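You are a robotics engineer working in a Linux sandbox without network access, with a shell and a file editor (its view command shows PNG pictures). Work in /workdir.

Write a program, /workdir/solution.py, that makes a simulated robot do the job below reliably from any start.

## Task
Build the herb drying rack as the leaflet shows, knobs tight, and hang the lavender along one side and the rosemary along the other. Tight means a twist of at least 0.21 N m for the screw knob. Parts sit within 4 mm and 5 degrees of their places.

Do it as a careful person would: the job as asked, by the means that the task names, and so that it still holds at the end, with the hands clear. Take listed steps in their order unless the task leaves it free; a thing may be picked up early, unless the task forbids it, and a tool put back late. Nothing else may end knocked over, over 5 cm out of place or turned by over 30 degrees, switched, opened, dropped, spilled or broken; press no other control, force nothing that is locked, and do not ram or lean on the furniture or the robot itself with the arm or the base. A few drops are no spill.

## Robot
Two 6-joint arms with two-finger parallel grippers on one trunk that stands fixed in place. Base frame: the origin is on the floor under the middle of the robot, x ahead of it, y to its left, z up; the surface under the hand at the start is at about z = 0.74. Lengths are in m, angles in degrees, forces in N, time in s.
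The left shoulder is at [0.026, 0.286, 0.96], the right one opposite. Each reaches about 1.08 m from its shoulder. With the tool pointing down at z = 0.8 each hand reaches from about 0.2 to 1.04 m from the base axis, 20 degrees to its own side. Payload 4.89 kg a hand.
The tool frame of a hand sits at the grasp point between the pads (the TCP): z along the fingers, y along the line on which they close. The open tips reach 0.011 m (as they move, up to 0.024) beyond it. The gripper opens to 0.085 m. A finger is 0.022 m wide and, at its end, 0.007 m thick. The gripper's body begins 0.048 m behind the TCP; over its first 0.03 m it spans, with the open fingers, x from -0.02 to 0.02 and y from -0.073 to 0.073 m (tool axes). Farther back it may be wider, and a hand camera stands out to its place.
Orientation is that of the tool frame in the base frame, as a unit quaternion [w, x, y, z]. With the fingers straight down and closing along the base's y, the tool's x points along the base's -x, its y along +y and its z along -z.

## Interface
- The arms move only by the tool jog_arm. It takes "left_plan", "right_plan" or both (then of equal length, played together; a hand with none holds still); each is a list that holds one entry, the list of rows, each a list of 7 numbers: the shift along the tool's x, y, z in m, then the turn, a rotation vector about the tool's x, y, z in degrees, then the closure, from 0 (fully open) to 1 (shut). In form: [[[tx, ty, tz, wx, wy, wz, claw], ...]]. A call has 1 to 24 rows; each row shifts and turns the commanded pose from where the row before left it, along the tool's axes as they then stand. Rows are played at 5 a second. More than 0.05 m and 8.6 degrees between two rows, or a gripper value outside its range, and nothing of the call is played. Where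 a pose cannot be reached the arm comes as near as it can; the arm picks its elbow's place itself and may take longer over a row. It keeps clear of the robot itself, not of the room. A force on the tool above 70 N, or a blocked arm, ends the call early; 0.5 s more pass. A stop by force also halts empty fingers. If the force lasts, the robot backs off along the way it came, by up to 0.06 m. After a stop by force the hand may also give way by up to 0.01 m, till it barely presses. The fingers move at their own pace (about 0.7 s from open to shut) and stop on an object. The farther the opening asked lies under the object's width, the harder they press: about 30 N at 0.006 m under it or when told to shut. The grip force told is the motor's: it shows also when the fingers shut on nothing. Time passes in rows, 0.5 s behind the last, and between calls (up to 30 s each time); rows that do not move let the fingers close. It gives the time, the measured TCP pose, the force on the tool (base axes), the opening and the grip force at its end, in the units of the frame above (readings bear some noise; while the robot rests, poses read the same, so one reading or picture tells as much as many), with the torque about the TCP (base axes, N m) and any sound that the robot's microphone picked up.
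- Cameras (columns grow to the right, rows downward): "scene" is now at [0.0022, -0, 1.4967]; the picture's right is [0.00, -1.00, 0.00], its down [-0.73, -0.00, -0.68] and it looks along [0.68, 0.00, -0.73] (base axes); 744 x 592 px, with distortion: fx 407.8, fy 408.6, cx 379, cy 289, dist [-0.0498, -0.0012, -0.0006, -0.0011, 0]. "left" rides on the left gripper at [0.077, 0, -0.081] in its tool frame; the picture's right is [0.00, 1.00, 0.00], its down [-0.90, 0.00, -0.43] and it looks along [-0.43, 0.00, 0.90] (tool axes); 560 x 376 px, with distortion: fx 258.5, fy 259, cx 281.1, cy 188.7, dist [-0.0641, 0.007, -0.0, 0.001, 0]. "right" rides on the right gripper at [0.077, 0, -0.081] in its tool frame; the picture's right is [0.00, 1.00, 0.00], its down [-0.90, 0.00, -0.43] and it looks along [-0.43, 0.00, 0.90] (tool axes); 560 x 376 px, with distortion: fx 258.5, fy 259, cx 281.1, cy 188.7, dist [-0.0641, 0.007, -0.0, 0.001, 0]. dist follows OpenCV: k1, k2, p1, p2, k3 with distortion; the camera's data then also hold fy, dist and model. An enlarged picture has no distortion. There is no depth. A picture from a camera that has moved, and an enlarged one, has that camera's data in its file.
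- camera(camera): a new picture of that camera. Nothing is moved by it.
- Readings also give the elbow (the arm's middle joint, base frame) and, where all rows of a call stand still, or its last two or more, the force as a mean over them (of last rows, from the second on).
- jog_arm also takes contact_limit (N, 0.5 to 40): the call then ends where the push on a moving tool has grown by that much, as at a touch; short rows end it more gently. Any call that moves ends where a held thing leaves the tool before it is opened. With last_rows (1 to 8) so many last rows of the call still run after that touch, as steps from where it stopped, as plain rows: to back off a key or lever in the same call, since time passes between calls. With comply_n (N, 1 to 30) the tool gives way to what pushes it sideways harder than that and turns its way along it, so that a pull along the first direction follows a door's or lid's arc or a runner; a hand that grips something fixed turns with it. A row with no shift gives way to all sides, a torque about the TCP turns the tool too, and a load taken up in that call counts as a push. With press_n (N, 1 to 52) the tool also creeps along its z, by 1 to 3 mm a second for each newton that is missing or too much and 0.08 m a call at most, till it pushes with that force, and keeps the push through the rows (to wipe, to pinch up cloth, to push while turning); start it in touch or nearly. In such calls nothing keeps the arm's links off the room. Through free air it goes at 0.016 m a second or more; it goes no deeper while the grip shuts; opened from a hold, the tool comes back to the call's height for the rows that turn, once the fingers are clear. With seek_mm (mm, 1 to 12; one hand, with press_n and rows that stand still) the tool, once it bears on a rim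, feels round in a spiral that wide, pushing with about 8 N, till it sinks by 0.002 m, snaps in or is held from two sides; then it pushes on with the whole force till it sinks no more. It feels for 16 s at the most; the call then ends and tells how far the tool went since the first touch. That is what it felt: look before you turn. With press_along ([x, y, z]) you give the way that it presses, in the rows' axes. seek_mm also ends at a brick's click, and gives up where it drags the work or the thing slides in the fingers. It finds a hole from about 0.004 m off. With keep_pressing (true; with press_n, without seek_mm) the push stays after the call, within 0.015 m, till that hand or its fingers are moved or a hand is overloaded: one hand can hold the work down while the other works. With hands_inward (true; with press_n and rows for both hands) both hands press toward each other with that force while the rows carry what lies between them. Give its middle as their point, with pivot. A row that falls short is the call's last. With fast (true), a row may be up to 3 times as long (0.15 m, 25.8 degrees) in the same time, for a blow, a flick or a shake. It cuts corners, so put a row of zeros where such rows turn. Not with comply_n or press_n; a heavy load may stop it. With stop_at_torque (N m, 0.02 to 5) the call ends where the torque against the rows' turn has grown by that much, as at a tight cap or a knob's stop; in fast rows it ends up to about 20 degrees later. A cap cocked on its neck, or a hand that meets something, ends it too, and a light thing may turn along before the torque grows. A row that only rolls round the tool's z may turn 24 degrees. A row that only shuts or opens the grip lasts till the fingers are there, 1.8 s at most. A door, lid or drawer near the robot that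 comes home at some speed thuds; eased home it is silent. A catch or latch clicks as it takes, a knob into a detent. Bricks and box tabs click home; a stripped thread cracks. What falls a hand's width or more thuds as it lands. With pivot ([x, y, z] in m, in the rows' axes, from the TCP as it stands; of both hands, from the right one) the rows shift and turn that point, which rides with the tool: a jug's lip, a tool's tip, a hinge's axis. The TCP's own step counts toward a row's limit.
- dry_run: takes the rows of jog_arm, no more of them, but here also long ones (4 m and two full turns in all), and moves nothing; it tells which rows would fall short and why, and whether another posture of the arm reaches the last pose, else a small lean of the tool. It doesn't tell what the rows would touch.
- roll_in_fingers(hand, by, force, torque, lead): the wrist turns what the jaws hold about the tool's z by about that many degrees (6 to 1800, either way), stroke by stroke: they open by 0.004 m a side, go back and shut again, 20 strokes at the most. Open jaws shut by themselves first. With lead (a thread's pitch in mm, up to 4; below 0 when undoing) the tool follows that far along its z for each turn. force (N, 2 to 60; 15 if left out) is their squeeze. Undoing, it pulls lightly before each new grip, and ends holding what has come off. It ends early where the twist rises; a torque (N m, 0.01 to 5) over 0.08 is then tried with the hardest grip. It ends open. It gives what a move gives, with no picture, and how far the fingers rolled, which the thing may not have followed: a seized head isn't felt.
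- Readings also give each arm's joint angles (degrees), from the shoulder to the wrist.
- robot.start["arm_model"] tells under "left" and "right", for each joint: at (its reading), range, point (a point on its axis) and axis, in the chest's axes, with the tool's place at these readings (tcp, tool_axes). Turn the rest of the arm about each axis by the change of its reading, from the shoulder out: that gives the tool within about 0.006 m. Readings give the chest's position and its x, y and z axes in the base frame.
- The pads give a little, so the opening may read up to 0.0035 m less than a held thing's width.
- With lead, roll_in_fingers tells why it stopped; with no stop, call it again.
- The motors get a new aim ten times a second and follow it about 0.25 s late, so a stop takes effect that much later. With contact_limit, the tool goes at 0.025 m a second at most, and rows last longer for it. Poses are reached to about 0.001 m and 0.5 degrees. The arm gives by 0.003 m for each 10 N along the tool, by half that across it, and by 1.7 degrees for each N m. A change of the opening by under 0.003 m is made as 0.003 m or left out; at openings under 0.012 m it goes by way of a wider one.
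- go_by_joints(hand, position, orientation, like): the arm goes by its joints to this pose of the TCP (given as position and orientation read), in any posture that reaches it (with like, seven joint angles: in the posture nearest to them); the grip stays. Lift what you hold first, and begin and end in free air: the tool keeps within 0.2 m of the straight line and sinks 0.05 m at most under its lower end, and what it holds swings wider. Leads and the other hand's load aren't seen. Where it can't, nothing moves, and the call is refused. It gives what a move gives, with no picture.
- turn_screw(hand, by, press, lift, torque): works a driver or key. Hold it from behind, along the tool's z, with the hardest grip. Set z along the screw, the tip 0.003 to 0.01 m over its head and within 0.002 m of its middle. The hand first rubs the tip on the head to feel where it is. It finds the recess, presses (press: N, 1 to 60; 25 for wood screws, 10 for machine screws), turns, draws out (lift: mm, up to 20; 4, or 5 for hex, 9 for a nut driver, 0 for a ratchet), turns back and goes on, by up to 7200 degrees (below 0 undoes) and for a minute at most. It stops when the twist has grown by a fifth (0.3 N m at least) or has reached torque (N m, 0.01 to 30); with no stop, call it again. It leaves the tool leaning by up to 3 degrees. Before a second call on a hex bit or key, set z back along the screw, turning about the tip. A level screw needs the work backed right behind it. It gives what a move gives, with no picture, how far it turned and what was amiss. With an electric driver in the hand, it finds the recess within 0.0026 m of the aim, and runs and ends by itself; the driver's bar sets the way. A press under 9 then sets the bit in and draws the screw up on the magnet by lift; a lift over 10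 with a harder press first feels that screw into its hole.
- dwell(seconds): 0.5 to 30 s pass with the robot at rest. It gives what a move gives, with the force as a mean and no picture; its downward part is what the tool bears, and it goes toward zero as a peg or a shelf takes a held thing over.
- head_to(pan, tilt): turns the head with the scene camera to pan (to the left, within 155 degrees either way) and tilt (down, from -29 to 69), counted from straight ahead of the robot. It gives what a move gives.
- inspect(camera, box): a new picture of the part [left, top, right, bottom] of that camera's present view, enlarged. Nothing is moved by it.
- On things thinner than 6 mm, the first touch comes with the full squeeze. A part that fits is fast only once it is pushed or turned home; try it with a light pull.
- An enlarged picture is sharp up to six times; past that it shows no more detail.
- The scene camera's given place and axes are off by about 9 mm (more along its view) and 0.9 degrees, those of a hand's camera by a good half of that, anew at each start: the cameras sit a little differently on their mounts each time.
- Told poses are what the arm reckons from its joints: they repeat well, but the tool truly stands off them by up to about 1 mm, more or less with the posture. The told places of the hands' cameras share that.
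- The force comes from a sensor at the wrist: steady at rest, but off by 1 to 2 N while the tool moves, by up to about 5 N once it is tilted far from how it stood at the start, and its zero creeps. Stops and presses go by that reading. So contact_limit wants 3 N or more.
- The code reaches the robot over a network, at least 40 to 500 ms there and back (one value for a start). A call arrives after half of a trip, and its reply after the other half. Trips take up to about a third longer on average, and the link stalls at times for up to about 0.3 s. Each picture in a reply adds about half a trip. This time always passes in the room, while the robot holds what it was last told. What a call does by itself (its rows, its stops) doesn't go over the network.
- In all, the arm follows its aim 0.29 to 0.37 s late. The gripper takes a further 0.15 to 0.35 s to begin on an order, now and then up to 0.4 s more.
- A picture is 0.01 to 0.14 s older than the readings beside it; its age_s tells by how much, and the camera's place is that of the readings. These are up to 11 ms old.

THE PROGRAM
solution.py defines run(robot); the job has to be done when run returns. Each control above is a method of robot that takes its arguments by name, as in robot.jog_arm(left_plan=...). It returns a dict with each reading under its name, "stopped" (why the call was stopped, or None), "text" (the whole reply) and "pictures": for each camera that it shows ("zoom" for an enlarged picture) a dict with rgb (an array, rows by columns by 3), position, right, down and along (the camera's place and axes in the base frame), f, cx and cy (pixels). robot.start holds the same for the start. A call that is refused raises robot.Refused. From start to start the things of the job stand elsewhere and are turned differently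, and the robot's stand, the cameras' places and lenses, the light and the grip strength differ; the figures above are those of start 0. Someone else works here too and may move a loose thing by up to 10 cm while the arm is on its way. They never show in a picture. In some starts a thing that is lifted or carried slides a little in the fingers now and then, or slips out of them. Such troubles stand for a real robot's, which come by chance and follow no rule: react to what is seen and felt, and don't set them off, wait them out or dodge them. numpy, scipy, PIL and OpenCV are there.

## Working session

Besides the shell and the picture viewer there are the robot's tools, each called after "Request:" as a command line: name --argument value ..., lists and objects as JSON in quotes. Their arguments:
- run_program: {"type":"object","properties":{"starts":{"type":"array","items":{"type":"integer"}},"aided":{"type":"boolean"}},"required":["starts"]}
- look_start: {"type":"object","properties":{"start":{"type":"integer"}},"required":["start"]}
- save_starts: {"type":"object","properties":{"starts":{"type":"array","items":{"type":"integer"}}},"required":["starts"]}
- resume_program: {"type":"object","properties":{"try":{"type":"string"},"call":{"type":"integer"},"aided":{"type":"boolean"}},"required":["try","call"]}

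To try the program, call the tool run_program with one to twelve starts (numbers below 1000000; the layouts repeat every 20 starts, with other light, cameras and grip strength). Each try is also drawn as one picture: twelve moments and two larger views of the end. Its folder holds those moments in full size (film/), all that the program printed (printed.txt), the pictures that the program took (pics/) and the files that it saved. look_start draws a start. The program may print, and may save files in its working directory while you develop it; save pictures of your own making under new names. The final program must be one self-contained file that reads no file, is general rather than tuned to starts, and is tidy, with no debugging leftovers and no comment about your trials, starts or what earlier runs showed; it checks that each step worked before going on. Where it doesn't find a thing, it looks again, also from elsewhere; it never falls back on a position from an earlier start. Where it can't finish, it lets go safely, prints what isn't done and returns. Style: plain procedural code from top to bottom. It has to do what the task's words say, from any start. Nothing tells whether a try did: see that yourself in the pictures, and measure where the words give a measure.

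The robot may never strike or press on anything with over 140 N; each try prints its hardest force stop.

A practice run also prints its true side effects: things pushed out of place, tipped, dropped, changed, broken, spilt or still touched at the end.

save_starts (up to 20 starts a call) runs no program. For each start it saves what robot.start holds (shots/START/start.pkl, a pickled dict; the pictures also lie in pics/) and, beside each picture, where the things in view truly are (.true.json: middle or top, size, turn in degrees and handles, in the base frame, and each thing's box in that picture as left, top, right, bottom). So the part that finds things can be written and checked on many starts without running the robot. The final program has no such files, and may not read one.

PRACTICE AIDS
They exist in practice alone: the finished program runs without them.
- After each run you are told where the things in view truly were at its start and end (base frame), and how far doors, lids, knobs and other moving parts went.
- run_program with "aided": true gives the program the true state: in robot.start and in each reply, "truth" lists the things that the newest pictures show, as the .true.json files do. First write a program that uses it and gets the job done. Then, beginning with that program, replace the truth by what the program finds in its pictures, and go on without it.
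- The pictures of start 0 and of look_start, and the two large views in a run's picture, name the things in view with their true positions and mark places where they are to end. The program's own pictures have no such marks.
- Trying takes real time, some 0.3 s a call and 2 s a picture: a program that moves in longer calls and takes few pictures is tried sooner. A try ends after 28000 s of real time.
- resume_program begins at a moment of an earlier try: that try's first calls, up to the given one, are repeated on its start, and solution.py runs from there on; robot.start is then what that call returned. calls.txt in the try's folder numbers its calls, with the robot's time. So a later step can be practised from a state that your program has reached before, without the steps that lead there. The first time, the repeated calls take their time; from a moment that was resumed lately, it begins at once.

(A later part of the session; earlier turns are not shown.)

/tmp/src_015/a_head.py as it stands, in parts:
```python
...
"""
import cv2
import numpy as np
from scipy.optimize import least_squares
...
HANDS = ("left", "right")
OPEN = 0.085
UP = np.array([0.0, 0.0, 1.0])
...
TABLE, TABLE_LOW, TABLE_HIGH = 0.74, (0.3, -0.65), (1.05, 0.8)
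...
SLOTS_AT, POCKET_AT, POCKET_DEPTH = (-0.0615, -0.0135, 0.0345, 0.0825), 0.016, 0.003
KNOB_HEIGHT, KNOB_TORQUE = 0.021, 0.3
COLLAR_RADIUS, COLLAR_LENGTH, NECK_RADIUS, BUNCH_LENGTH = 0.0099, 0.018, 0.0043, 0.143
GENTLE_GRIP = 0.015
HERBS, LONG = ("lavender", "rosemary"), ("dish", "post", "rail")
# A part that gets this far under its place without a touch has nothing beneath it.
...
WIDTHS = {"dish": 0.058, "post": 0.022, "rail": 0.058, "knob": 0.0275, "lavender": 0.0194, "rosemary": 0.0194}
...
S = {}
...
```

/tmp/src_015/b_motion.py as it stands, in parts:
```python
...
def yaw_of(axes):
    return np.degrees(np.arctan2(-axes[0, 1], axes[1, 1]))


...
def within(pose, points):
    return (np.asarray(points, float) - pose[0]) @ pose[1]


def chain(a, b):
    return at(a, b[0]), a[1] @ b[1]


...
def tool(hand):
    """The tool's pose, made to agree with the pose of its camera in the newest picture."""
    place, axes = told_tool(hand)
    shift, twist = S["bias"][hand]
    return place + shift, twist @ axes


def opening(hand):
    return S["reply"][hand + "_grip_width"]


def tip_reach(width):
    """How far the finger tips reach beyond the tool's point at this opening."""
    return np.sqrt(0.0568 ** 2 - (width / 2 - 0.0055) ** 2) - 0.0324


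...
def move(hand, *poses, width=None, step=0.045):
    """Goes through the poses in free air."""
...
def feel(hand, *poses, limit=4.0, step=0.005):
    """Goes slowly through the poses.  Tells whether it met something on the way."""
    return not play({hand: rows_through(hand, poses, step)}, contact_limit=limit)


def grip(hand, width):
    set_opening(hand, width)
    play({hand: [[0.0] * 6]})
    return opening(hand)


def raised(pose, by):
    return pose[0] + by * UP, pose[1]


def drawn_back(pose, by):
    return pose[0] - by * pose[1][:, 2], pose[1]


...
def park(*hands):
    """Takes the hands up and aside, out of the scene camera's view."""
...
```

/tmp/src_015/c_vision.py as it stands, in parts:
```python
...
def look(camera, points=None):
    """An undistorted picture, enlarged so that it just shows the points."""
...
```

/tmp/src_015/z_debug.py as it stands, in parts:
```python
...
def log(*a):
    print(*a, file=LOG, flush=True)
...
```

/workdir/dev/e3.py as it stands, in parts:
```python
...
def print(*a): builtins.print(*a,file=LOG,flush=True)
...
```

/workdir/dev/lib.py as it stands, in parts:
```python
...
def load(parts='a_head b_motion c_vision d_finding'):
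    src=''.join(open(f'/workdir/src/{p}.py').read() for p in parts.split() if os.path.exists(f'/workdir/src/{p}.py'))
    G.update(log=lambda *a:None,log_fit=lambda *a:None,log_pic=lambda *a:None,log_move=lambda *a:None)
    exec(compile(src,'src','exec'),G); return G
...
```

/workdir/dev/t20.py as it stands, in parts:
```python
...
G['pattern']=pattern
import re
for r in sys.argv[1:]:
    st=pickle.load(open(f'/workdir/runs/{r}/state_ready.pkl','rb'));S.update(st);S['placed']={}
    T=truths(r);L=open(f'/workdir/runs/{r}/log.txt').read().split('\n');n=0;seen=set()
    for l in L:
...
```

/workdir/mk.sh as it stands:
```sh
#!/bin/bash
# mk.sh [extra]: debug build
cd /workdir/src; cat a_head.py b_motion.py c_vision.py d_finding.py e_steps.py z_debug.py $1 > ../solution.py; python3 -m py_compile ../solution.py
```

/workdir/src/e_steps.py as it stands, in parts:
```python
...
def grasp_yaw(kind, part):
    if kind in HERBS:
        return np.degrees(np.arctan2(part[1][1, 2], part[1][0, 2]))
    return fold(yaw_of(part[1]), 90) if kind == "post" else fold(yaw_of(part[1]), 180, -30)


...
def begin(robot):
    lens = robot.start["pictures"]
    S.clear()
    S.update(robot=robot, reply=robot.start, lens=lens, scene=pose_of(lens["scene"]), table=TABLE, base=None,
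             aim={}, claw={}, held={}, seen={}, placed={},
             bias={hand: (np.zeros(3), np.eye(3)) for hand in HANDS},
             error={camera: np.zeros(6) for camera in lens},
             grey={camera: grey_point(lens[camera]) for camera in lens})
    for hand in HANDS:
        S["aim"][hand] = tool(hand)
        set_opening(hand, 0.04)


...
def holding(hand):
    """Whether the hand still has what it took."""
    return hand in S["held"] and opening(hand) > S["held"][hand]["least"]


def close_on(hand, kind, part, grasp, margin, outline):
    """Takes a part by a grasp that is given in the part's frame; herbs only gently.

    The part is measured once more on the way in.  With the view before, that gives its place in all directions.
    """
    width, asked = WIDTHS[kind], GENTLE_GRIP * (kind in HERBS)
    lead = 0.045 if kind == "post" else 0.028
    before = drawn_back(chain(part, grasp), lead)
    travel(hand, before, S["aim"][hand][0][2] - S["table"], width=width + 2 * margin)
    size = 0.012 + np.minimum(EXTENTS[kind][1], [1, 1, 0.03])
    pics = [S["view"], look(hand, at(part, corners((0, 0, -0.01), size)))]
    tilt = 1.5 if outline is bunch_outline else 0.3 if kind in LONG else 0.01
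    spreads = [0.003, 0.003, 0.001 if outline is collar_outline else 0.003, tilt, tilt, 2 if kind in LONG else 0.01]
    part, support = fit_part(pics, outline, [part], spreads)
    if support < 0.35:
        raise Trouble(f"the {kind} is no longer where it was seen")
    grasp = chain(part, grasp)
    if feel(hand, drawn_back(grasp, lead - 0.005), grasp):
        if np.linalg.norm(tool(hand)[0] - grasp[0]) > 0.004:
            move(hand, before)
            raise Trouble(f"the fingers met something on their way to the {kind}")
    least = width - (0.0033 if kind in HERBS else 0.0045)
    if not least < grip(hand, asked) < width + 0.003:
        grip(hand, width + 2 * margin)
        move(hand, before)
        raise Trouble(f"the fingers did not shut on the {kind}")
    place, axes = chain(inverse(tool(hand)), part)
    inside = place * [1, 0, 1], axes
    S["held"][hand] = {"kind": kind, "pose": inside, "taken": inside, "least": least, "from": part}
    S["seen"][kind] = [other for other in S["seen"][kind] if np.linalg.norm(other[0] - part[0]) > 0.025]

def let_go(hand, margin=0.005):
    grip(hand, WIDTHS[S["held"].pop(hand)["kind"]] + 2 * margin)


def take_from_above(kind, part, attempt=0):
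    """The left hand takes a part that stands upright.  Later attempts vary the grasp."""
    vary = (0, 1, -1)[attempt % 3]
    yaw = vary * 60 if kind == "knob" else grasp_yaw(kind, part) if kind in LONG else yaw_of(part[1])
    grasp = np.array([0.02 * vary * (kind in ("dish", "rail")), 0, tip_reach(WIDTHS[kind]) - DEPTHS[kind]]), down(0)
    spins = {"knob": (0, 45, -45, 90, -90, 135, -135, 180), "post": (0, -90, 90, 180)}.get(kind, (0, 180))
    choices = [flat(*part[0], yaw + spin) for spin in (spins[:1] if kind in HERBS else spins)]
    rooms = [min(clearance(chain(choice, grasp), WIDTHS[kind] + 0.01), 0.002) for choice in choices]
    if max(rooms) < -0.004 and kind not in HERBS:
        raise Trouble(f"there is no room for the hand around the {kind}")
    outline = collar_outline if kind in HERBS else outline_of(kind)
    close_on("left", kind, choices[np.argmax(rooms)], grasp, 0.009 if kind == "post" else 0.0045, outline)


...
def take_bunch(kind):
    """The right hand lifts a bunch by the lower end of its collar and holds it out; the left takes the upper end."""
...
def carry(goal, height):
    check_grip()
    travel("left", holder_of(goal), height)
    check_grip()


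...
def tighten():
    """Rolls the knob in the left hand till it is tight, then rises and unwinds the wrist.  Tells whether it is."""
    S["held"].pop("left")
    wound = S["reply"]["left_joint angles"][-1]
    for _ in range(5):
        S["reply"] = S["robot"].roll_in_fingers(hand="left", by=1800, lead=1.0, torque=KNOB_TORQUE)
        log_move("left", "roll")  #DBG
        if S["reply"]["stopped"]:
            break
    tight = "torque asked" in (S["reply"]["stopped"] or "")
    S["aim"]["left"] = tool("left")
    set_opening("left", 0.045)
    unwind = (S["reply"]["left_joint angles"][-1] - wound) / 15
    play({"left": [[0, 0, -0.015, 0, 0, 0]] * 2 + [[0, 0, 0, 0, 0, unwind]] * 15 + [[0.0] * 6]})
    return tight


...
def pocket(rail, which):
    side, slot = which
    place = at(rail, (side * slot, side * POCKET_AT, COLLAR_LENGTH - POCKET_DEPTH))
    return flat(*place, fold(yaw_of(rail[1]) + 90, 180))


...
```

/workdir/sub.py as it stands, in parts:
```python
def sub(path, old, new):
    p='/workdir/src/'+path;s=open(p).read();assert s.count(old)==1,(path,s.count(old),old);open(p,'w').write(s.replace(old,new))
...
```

```bash
cd /workdir; python3 - <<'E'
from sub import *
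sub('a_head.py','''GENTLE_GRIP = 0.015
''','''# The opening first asked for a bunch, and the force with which it is to be held: two hands at once must not crush it.
GENTLE_GRIP, GENTLE_FORCE = 0.015, 8.5
''')
sub('a_head.py','KNOB_HEIGHT, KNOB_TORQUE = 0.021, 0.3','KNOB_HEIGHT, KNOB_TORQUE, TIGHT_ENOUGH = 0.021, 0.3, 0.24')
sub('a_head.py','import cv2\n','import re\n\nimport cv2\n')
sub('e_steps.py','''table=TABLE, base=None,
             aim={}, claw={}, held={}, seen={}, placed={},''','''table=TABLE, base=None,
             gentle=GENTLE_GRIP, aim={}, claw={}, held={}, seen={}, placed={},''')
sub('b_motion.py','''def tip_reach(width):''','''def squeeze(hand):
    return S["reply"][hand + "_gripper_force"]


def push(hand):
    """The force against the finger tips."""
    return -np.array(S["reply"][hand + "_wrist_force"]) @ tool(hand)[1][:, 2]


def tip_reach(width):''')
sub('e_steps.py','''    return hand in S["held"] and opening(hand) > S["held"][hand]["least"]
''','''    return hand in S["held"] and opening(hand) > S["held"][hand]["least"] and squeeze(hand) > 2


def shut_on(hand, kind, free_push):
    """Shuts the fingers.  Shuts them anew where they squeeze a bunch too hard, or where their tips bear on something."""
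    wide = S["claw"][hand]
    for last in (False, False, True):
        grip(hand, S["gentle"] * (kind in HERBS))
        hard = kind in HERBS and not S["held"] and squeeze(hand) > 1.25 * GENTLE_FORCE
        bearing = kind not in HERBS and push(hand) > free_push + 3
        if last or not (hard or bearing):
            return opening(hand)
        if hard:
            S["gentle"] += (WIDTHS[kind] - S["gentle"]) * (1 - GENTLE_FORCE / squeeze(hand))
            S["gentle"] = min(S["gentle"], WIDTHS[kind] - 0.0024)
        grip(hand, OPEN * (1 - wide))
        if bearing:
            move(hand, drawn_back(tool(hand), 0.002))
''')
sub('e_steps.py','''    width, asked = WIDTHS[kind], GENTLE_GRIP * (kind in HERBS)
    lead = 0.045 if kind == "post" else 0.028
''','''    width, lead = WIDTHS[kind], 0.045 if kind == "post" else 0.028
''')
sub('e_steps.py','''    tilt = 1.5 if outline is bunch_outline else 0.3 if kind in LONG else 0.01
    spreads = [0.003, 0.003, 0.001 if outline is collar_outline else 0.003, tilt, tilt, 2 if kind in LONG else 0.01]
''','''    spreads = {bunch_outline: [0.0013, 0.003, 0.003, 1.5, 1.5, 0.01],
               collar_outline: [0.003, 0.003, 0.001, 0.01, 0.01, 0.01],
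               knob_outline: [0.003, 0.003, 0.003, 0.01, 0.01, 0.01]}.get(outline, [0.003, 0.003, 0.003, 0.3, 0.3, 2])
''')
sub('e_steps.py','''    grasp = chain(part, grasp)
    if feel(''','''    grasp, free_push = chain(part, grasp), push(hand)
    if feel(''')
sub('e_steps.py','if not least < grip(hand, asked) < width + 0.003:','if not (least < shut_on(hand, kind, free_push) < width + 0.003 and squeeze(hand) > 2):')
sub('e_steps.py','''    yaw = vary * 60 if kind == "knob" else grasp_yaw(kind, part) if kind in LONG else yaw_of(part[1])
''','''    yaw = grasp_yaw(kind, part) if kind in LONG else yaw_of(part[1])
    if kind == "knob":
        yaw = along_rim(part) + vary * 45
''')
sub('e_steps.py','''def take_from_above(''','''def along_rim(part):
    """The yaw at which the fingers shut along the tray's rim, where the part lies near that."""
    tray, half = S["tray"]
    to_end, to_side = np.abs(half - np.abs(within(tray, part[0])))[:2]
    return yaw_of(tray[1]) - 90 * (to_side < min(to_end, 0.035))


def take_from_above(''')
sub('e_steps.py','''    tight = "torque asked" in (S["reply"]["stopped"] or "")
''','''    why = S["reply"]["stopped"] or ""
    tight = "torque asked" in why or any(float(twist) > TIGHT_ENOUGH for twist in re.findall(r"([\\d.]+) N m", why))
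''')
E
./mk.sh; python3 dev/names.py; cat src/x_exp.py; grep -h "roll \[" runs/01[456]*/log.txt | grep -o "stopped.*" | sed 's/[0-9.]* N m/X N m/' | sort | uniq -c; grep -h "turns too hard" runs/0*/log.txt | grep -o "about.*"
```

```text
unused ['hang', 'inspect_bunch', 'os', 'run', 'time']
long [270, 438, 994, 1034, 1523, 1524, 1545, 1549, 1554, 1555]

def run(robot):
    begin(robot); h = "right"
    pic = survey(); S["tray"] = find_tray(pic); calibrate_on_pads(h); note_parts(pic, HERBS)
    tests = [[(.034, a) for a in (.0100, .0093, .0086, .008)], [(z, a) for z in (.04, .046) for a in (.012, .010, .0085)], [(z, a) for z in (.055, .065) for a in (.016, .013, .011)], [(.022, .0144), (.022, .0130), (.009, .0114)],
             [(.034, a) for a in (.0100, .0093, .0086, .008)], [(z, a) for z in (.04, .046) for a in (.012, .010, .0085)], [(.009, .0104)], [(.009, .0094)]]
    guesses = [(k, g) for k in HERBS for g in sorted(S["seen"][k][:4], key=lambda g: -g[0][1])]
    for test, (kind, guess) in zip(tests, guesses):
        bunch = look_closely(h, kind, guess)
        for n, (z, ask) in enumerate(test):
            g = chain(bunch, (np.array([tip_reach(.01) - 0.0075, 0, -z]), np.array([[0, 0, -1], [0, -1, 0], [-1, 0, 0]])))
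            if not n: move(h, raised(g, .03), width=.03)
            move(h, g); grip(h, ask); log("TEST", kind, z, ask, opening(h), S["reply"]["right_gripper_force"]); grip(h, .03)
        move(h, raised(g, .05))
      2 stopped: it turns too hard, or the strokes slip, at about X N m']
     54 stopped: the twist at the wrist rose to the torque asked for']
about 0.28 N m']
about 0.28 N m']
```

```bash
cd /workdir; cat > dev/callof.py <<'E'
import sys,re
run,tag=sys.argv[1:3]
t=float([l for l in open(f'/workdir/runs/{run}/log.txt') if l.startswith('STATE '+tag)][0].split('t=')[1])
print([l.strip() for l in open(f'/workdir/runs/{run}/calls.txt') if re.match(r'\d+ ',l) and abs(float(l.split()[1])-t)<1.2],t)
E
for t in dish post rail knobs; do python3 dev/callof.py 016_start56 $t; done; cat > src/x_exp.py <<'E'

def restore(robot, run, tag):
    S.update(pickle.load(open(f"/workdir/runs/{run}/state_{tag}.pkl", "rb")))
    S.update(robot=robot, reply=robot.start, n=0); S.setdefault("gentle", GENTLE_GRIP)
def show(name):
    look("scene")
    for t in S["truth"]:
        if name in t["name"] and "centre" in t:
            print(t["name"], (1e3 * within(S["base"], t["centre"])).round(), t.get("yaw"), t.get("tilt"))
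def run(robot):
    restore(robot, "016_start56", "knobs")
    rail = S["placed"]["rail", 0]; print("base", S["base"][0], yaw_of(S["base"][1]))
    for kind, side in zip(HERBS, (1, -1)):
        for slot, out in zip(SLOTS_AT, (0.04, 0.026, 0.04, 0.03)):
            take_bunch(kind)
            goal = pocket(rail, (side, slot))
            carry((goal[0] + out * side * rail[1][:, 1] + 0.0095 * UP, goal[1]), 0.395)
            let_go("left", 0.002); move("left", raised(S["aim"]["left"], 0.05))
        park(*HANDS); show(kind)
E
./mk.sh x_exp.py
```

```text
['38 90.8 s jog_arm', '39 90.9 s inspect'] 90.8
['72 143.9 s jog_arm', '73 144.0 s inspect'] 143.9
['89 174.9 s jog_arm', '90 175.1 s inspect'] 174.9
['127 574.2 s jog_arm', '128 574.3 s inspect'] 574.2
```

Request:
resume_program --try "016_start56" --call 128 --aided true

```text
start 56: the program ran to its end; ended at 873 s after 159 calls; force stops 0; side effects: none; picture: runs/020_start56/film.png
truly, at the start (base frame, m): herb rack base middle [0.711, 0.127, 0.755], turned -88.0 degrees; rack post middle [0.799, 0.448, 0.848], turned -90.0 degrees; bud dish middle [0.562, 0.408, 0.753], turned -90.0 degrees; rack post middle [0.799, 0.373, 0.848], turned -90.0 degrees; bud dish middle [0.652, 0.409, 0.753], turned -90.0 degrees; slotted rail middle [0.673, 0.521, 0.75], turned 0.0 degrees; lavender bunch middle [0.567, -0.106, 0.756], turned -89.0 degrees; lavender bunch middle [0.569, -0.162, 0.756], turned -89.0 degrees; lavender bunch middle [0.571, -0.218, 0.756], turned -89.0 degrees; lavender bunch middle [0.573, -0.274, 0.756], turned -89.0 degrees; rosemary bunch middle [0.737, -0.1, 0.756], turned -89.0 degrees; rosemary bunch middle [0.739, -0.156, 0.756], turned -89.0 degrees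; rosemary bunch middle [0.741, -0.212, 0.756], turned -89.0 degrees; rosemary bunch middle [0.743, -0.268, 0.756], turned -89.0 degrees; screw knob middle [0.731, 0.448, 0.754], turned 90.0 degrees; screw knob middle [0.731, 0.373, 0.754], turned 90.0 degrees
truly, at the end (base frame, m): herb rack base middle [0.711, 0.127, 0.755], turned -88.0 degrees; rack post middle [0.707, 0.253, 0.851], turned -90.0 degrees; bud dish middle [0.713, 0.072, 0.774], turned -88.0 degrees; rack post middle [0.714, 0.001, 0.851], turned -90.0 degrees; bud dish middle [0.709, 0.182, 0.774], turned -89.0 degrees; slotted rail middle [0.711, 0.128, 0.938], turned -88.0 degrees; lavender bunch middle [0.763, 0.047, 0.842], turned 18.0 degrees; lavender bunch middle [0.837, 0.194, 0.784], turned 41.0 degrees; lavender bunch middle [0.756, 0.143, 0.842], turned 13.0 degrees; lavender bunch middle [0.84, 0.096, 0.784], turned 41.0 degrees; rosemary bunch middle [0.664, 0.208, 0.842], turned 15.0 degrees; rosemary bunch middle [0.667, 0.112, 0.842], turned 20.0 degrees; rosemary bunch middle [0.655, 0.161, 0.842], turned 24.0 degrees; rosemary bunch middle [0.657, 0.062, 0.842], turned 24.0 degrees; screw knob middle [0.707, 0.253, 0.954], turned 61.0 degrees; screw knob middle [0.714, 0.001, 0.954], turned 66.0 degrees
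base [0.71109607 0.12704145 0.77049755] -88.4356724446767
lavender bunch [81. 50. 72.] 18.0 0
lavender bunch [-63. 128.  14.] 41.0 60
lavender bunch [-15.  45.  72.] 13.0 0
lavender bunch [ 35. 128.  14.] 41.0 60
rosemary bunch [-82. -45.  72.] 15.0 0
rosemary bunch [ 14. -44.  72.] 20.0 0
rosemary bunch [-35. -55.  72.] 24.0 0
rosemary bunch [ 64. -56.  72.] 24.0 0
```

```bash
cd /workdir; ls runs/020_start56/film; python3 -c "
import cv2,glob
f=sorted(glob.glob('runs/020_start56/film/*'))
print(f[-3:]); cv2.imwrite('/tmp/a.png',cv2.imread(f[-1]))"
```

```text
00_0s.png
01_26s.png
02_60s.png
03_88s.png
04_109s.png
05_138s.png
06_164s.png
07_325s.png
08_465s.png
09_632s.png
10_739s.png
11_873s.png
['runs/020_start56/film/09_632s.png', 'runs/020_start56/film/10_739s.png', 'runs/020_start56/film/11_873s.png']
```

View /tmp/a.png

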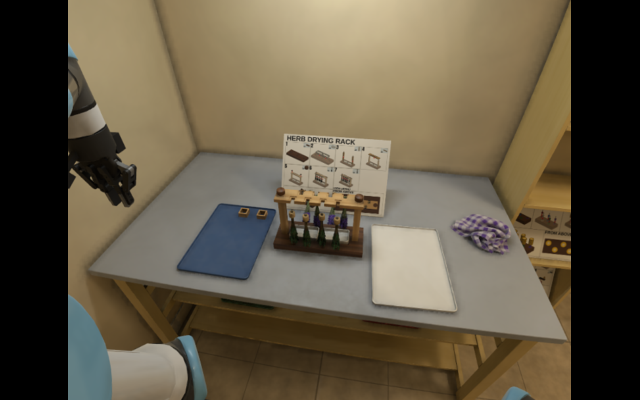

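```bash
cd /workdir && cat mk.sh && wc -l src/*.py && cat src/a_head.py src/b_motion.py
```

```text
#!/bin/bash
# mk.sh [extra]: debug build
cd /workdir/src; cat a_head.py b_motion.py c_vision.py d_finding.py e_steps.py z_debug.py $1 > ../solution.py; python3 -m py_compile ../solution.py
   71 src/a_head.py
  221 src/b_motion.py
  323 src/c_vision.py
  123 src/d_finding.py
  776 src/e_steps.py
   19 src/x_exp.py
   41 src/z_debug.py
 1574 total
"""Builds the herb drying rack and hangs the herbs on it.

The left hand builds the rack.  The right hand lifts each bunch by the lower end of its collar, and the left hand
takes it over by the upper end and hangs it.  Parts are found by their colour, then measured by fitting their edges.
Lengths are in m and angles in degrees.  Heights of parts count from the part's own top unless a name says otherwise.
"""
import re

import cv2
import numpy as np
from scipy.optimize import least_squares
from scipy.spatial.transform import Rotation

# The robot.
HANDS = ("left", "right")
OPEN = 0.085
UP = np.array([0.0, 0.0, 1.0])
SHOULDERS = {"left": np.array([0.06, 0.42, 0.96]), "right": np.array([0.06, -0.42, 0.96])}
WRIST, WRIST_REACH, RACK_REACH = 0.24, 0.905, 0.85
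CAMERA_PLACE = np.array([0.077, 0.0, -0.0812])
CAMERA_AXES = np.array([[0.0, 1.0, 0.0], [-0.90226, 0.0, -0.4312], [-0.4312, 0.0, 0.90226]])
MOUNT_SPREADS = [0.004, 0.004, 0.004, 0.4, 0.4, 0.4]
# Balls that cover the gripper's body, the wrist and the camera: x, y, z in the tool's frame, and the radius.
HAND_BALLS = [(0, -0.036, -0.06, 0.028), (0, 0.036, -0.06, 0.028), (0, 0, -0.1, 0.043), (0, 0, -0.15, 0.045),
              (0, 0, -0.2, 0.055), (0, 0, -0.25, 0.07), (0.045, 0, -0.11, 0.035), (0.085, 0, -0.1, 0.035)]

# The table's rough height and the stretch of it that is searched, and the parts.
TABLE, TABLE_LOW, TABLE_HIGH = 0.74, (0.3, -0.65), (1.05, 0.8)
TRAY_FLOOR, LEAFLET_BEHIND_TRAY, LEAFLET_HEIGHT = 0.004, 0.06, 0.27
BASE_SIZE = (0.310, 0.120, 0.030)
RECESS_AT, RECESS_DEPTH = 0.055, 0.004
SOCKET_AT, SOCKET_DEPTH = 0.126, 0.0235
DISH_SIZE = (0.100, 0.058, 0.018)
POST_SIDE, POST_LENGTH, STUD_LENGTH = 0.022, 0.186, 0.0235
RAIL_SIZE = (0.284, 0.058, 0.012)
SLOTS_AT, POCKET_AT, POCKET_DEPTH = (-0.0615, -0.0135, 0.0345, 0.0825), 0.016, 0.003
KNOB_HEIGHT, KNOB_TORQUE, TIGHT_ENOUGH = 0.021, 0.3, 0.24
COLLAR_RADIUS, COLLAR_LENGTH, NECK_RADIUS, BUNCH_LENGTH = 0.0099, 0.018, 0.0043, 0.143
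# The opening first asked for a bunch, and the force with which it is to be held: two hands at once must not crush it.
GENTLE_GRIP, GENTLE_FORCE = 0.015, 8.5
HERBS, LONG = ("lavender", "rosemary"), ("dish", "post", "rail")
# A part that gets this far under its place without a touch has nothing beneath it.
NOT_BORNE = -0.006

# For each kind of part: the middle and the half sizes of its box, and how wide it is between the fingers.
EXTENTS = {"base": ((0, 0, -0.015), (0.155, 0.06, 0.015)), "dish": ((0, 0, -0.009), (0.05, 0.029, 0.009)),
           "post": ((0, 0, -0.081), (0.011, 0.011, 0.105)), "rail": ((0, 0, -0.006), (0.142, 0.029, 0.006)),
           "knob": ((0, 0, -0.0105), (0.014, 0.014, 0.0105)),
           **{herb: ((0, 0, -0.072), (0.016, 0.016, 0.072)) for herb in HERBS}}
WIDTHS = {"dish": 0.058, "post": 0.022, "rail": 0.058, "knob": 0.0275, "lavender": 0.0194, "rosemary": 0.0194}
# How far the left hand's finger tips reach down each part.
DEPTHS = {"dish": 0.012, "post": 0.035, "rail": 0.0095, "knob": 0.0165, "lavender": 0.0095, "rosemary": 0.0095}

# Colours as hue, width of hue, least strength and least brightness; the cell size of views from above.
COLOURS = {"brown": (-38, 22, 0.12, 25), "wood": (-65, 16, 0.22, 45), "green": (-125, 34, 0.12, 0),
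           "purple": (72, 28, 0.2, 0), "blue": (133, 30, 0.12, 0)}
CELL = 0.0025
# The least colour score with which a part counts as seen from close by.
LEAST_SCORES = {"base": 0.1, "dish": 0.26, "post": 0.2, "rail": 0.1, "knob": 0.36, "lavender": 0.26, "rosemary": 0.26}

# What is known while the program runs: the robot, its last reply, each hand's aim, the cameras' errors, the parts.
S = {}


class Trouble(Exception):
    """A step did not work out this time."""


class Missing(Exception):
    """A step cannot be done."""


# ---------------------------------------------------------------------------------------------------------- geometry
# A pose is a pair: a place and a matrix of axes.

def turn(vector):
    """The rotation by a rotation vector."""
    return cv2.Rodrigues(np.radians(np.asarray(vector, float)))[0]


def turn_between(a, b):
    """The rotation vector, in the axes a, that turns them into the axes b."""
    return Rotation.from_matrix(a.T @ b).as_rotvec(degrees=True)


def flat(x, y, z, yaw):
    return np.array([x, y, z]), turn([0, 0, yaw])


def down(yaw):
    """Tool axes with the fingers down; at yaw 0 they close along y and the camera is on the robot's side."""
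    return turn([0, 0, yaw]) @ np.diag([-1.0, 1.0, -1.0])


def yaw_of(axes):
    return np.degrees(np.arctan2(-axes[0, 1], axes[1, 1]))


def lean_of(axes):
    return np.degrees(np.arccos(min(1.0, abs(axes[2, 2]))))


def fold(angle, period, middle=0.0):
    return (angle - middle + period / 2) % period - period / 2 + middle


def at(pose, points):
    """Points given in a pose's own frame, seen from outside."""
    return np.asarray(points, float) @ pose[1].T + pose[0]


def within(pose, points):
    return (np.asarray(points, float) - pose[0]) @ pose[1]


def chain(a, b):
    return at(a, b[0]), a[1] @ b[1]


def inverse(pose):
    return -pose[0] @ pose[1], pose[1].T


def nudged(pose, change):
    """The pose shifted along and turned about its own axes."""
    return chain(pose, (change[:3], turn(change[3:6])))


def corners(middle, half):
    return np.asarray(middle) + np.array([[a, b, c] for a in (-1, 1) for b in (-1, 1) for c in (-1, 1)]) * half


def gap(a, b):
    """The level distance between two places."""
    return float(np.hypot(a[0] - b[0], a[1] - b[1]))


# ------------------------------------------------------------------------------------------------------------ motion

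def told_tool(hand):
    w, x, y, z = S["reply"][hand + "_orientation"]
    return np.array(S["reply"][hand + "_position"]), Rotation.from_quat([x, y, z, w]).as_matrix()


def tool(hand):
    """The tool's pose, made to agree with the pose of its camera in the newest picture."""
    place, axes = told_tool(hand)
    shift, twist = S["bias"][hand]
    return place + shift, twist @ axes


def opening(hand):
    return S["reply"][hand + "_grip_width"]


def squeeze(hand):
    return S["reply"][hand + "_gripper_force"]


def push(hand):
    """The force against the finger tips."""
    return -np.array(S["reply"][hand + "_wrist_force"]) @ tool(hand)[1][:, 2]


def tip_reach(width):
    """How far the finger tips reach beyond the tool's point at this opening."""
    return np.sqrt(0.0568 ** 2 - (width / 2 - 0.0055) ** 2) - 0.0324


def tilt_and_yaw(axes):
    """A tool's axes as a tilt about a level axis and a yaw that lies inside the wrist's range."""
    pivot = np.cross(-UP, axes[:, 2])
    tilt = pivot / max(np.linalg.norm(pivot), 1e-9) * np.degrees(np.arccos(np.clip(-axes[2, 2], -1, 1)))
    return np.r_[tilt[:2], fold(yaw_of(turn(-tilt) @ axes), 360, -20)]


def rows_through(hand, poses, step):
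    """Rows from the hand's aim through the poses."""
    rows, (place, axes) = [], S["aim"][hand]
    for goal in poses:
        first, last = np.r_[place, tilt_and_yaw(axes)], np.r_[goal[0], tilt_and_yaw(goal[1])]
        way = last - first
        count = np.ceil(max(np.linalg.norm(way[:3]) / step, np.linalg.norm(way[3:]) / min(7.0, 400 * step), 1))
        for x, y, z, tilt_x, tilt_y, yaw in np.linspace(first, last, int(count) + 1)[1:]:
            new = np.array([x, y, z]), turn([tilt_x, tilt_y, 0]) @ down(yaw)
            rows.append([*((new[0] - place) @ axes), *turn_between(axes, new[1])])
            place, axes = new
    return rows


def play(plans, **options):
    """Plays rows of six numbers for one hand or both.  Tells whether they ran to their end."""
    count = max(len(rows) for rows in plans.values())
    for first in range(0, count, 24):
        part = {hand: (rows + [[0.0] * 6] * count)[first:min(count, first + 24)] for hand, rows in plans.items()}
        S["reply"] = S["robot"].jog_arm(**options, **{
            hand + "_plan": [[[float(v) for v in row] + [S["claw"][hand]] for row in rows]]
            for hand, rows in part.items()})
        for hand, rows in part.items():
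            aim = S["aim"][hand]
            for row in rows:
                aim = nudged(aim, np.array(row))
            error = np.r_[within(aim, tool(hand)[0]), turn_between(aim[1], tool(hand)[1])]
            lost = S["reply"]["stopped"] or "press_n" in options
            S["aim"][hand] = tool(hand) if lost else nudged(aim, 0.25 * error * (np.abs(rows).max() > 0))
            log_move(hand, options)  #DBG
        if S["reply"]["stopped"]:
            return False
    return True


def set_opening(hand, width):
    S["claw"][hand] = float(np.clip(1 - width / OPEN, 0, 1))


def move(hand, *poses, width=None, step=0.045):
    """Goes through the poses in free air."""
    if width is not None:
        set_opening(hand, width)
    if not play({hand: rows_through(hand, poses, step) + [[0.0] * 6]}):
        raise Trouble(f"the {hand} hand was stopped: {S['reply']['stopped']}")
    if np.linalg.norm(tool(hand)[0] - poses[-1][0]) > 0.006:
        raise Trouble(f"the {hand} hand fell short of its goal")


def feel(hand, *poses, limit=4.0, step=0.005):
    """Goes slowly through the poses.  Tells whether it met something on the way."""
    return not play({hand: rows_through(hand, poses, step)}, contact_limit=limit)


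def grip(hand, width):
    set_opening(hand, width)
    play({hand: [[0.0] * 6]})
    return opening(hand)


def raised(pose, by):
    return pose[0] + by * UP, pose[1]


def drawn_back(pose, by):
    return pose[0] - by * pose[1][:, 2], pose[1]


def at_height(pose, z):
    return np.array([pose[0][0], pose[0][1], z]), pose[1]


def reachable(hand, pose):
    return np.linalg.norm(pose[0] - WRIST * pose[1][:, 2] - SHOULDERS[hand]) < WRIST_REACH


def leaned(hand, pose):
    """The pose, leaned outward as far as the arm needs in order to reach it."""
    out = (pose[0] - SHOULDERS[hand]) * [1, 1, 0]
    for angle in range(40):
        axes = turn(angle * np.cross(out, UP) / np.linalg.norm(out)) @ pose[1]
        if reachable(hand, (pose[0], axes)):
            return pose[0], axes
    raise Trouble(f"a place is out of the {hand} arm's reach")


def clearance(pose, width):
    """How far a hand at this pose stays from the leaflet, from the rack and from the space under the rack."""
    balls = np.array(HAND_BALLS + [(0, s * (width / 2 + out), z, radius) for s in (-1, 1) for out, z, radius in (
        (0.002, tip_reach(width) - 0.011, 0.01), (0.012, -0.025, 0.016))])
    places, (tray, half) = at(pose, balls[:, :3]), S["tray"]
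    room = [np.maximum(half[0] + LEAFLET_BEHIND_TRAY - within(tray, places)[:, 0],
                       places[:, 2] - S["table"] - LEAFLET_HEIGHT)]
    for kind, part in [(kind, part) for (kind, _), part in S["placed"].items()] + [("base", S["base"])] * bool(S["base"]):
        middle, half = EXTENTS[kind]
        local = within(part, places) - middle
        room.append(np.linalg.norm(np.maximum(np.c_[np.abs(local[:, :2]), local[:, 2]] - half, 0), axis=1))
    return (np.array(room) - balls[:, 3]).min()


def travel(hand, goal, height, width=None):
    """Goes up, across at no less than the height over the table, and down to the goal."""
    z = S["table"] + height
    poses = [at_height(pose, z) for pose in (S["aim"][hand], goal) if pose[0][2] < z - 0.002]
    move(hand, *[leaned(hand, pose) for pose in poses + [goal]], width=width)


def park(*hands):
    """Takes the hands up and aside, out of the scene camera's view."""
    plans = {}
    for hand in hands:
        goal = np.array([0.4, 0.5 * np.sign(SHOULDERS[hand][1]), S["table"] + 0.41]), down(0)
        start = at_height(S["aim"][hand], max(S["aim"][hand][0][2], S["table"] + 0.3))
        plans[hand] = rows_through(hand, [leaned(hand, start), goal], 0.045) + [[0.0] * 6]
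    play(plans)
```

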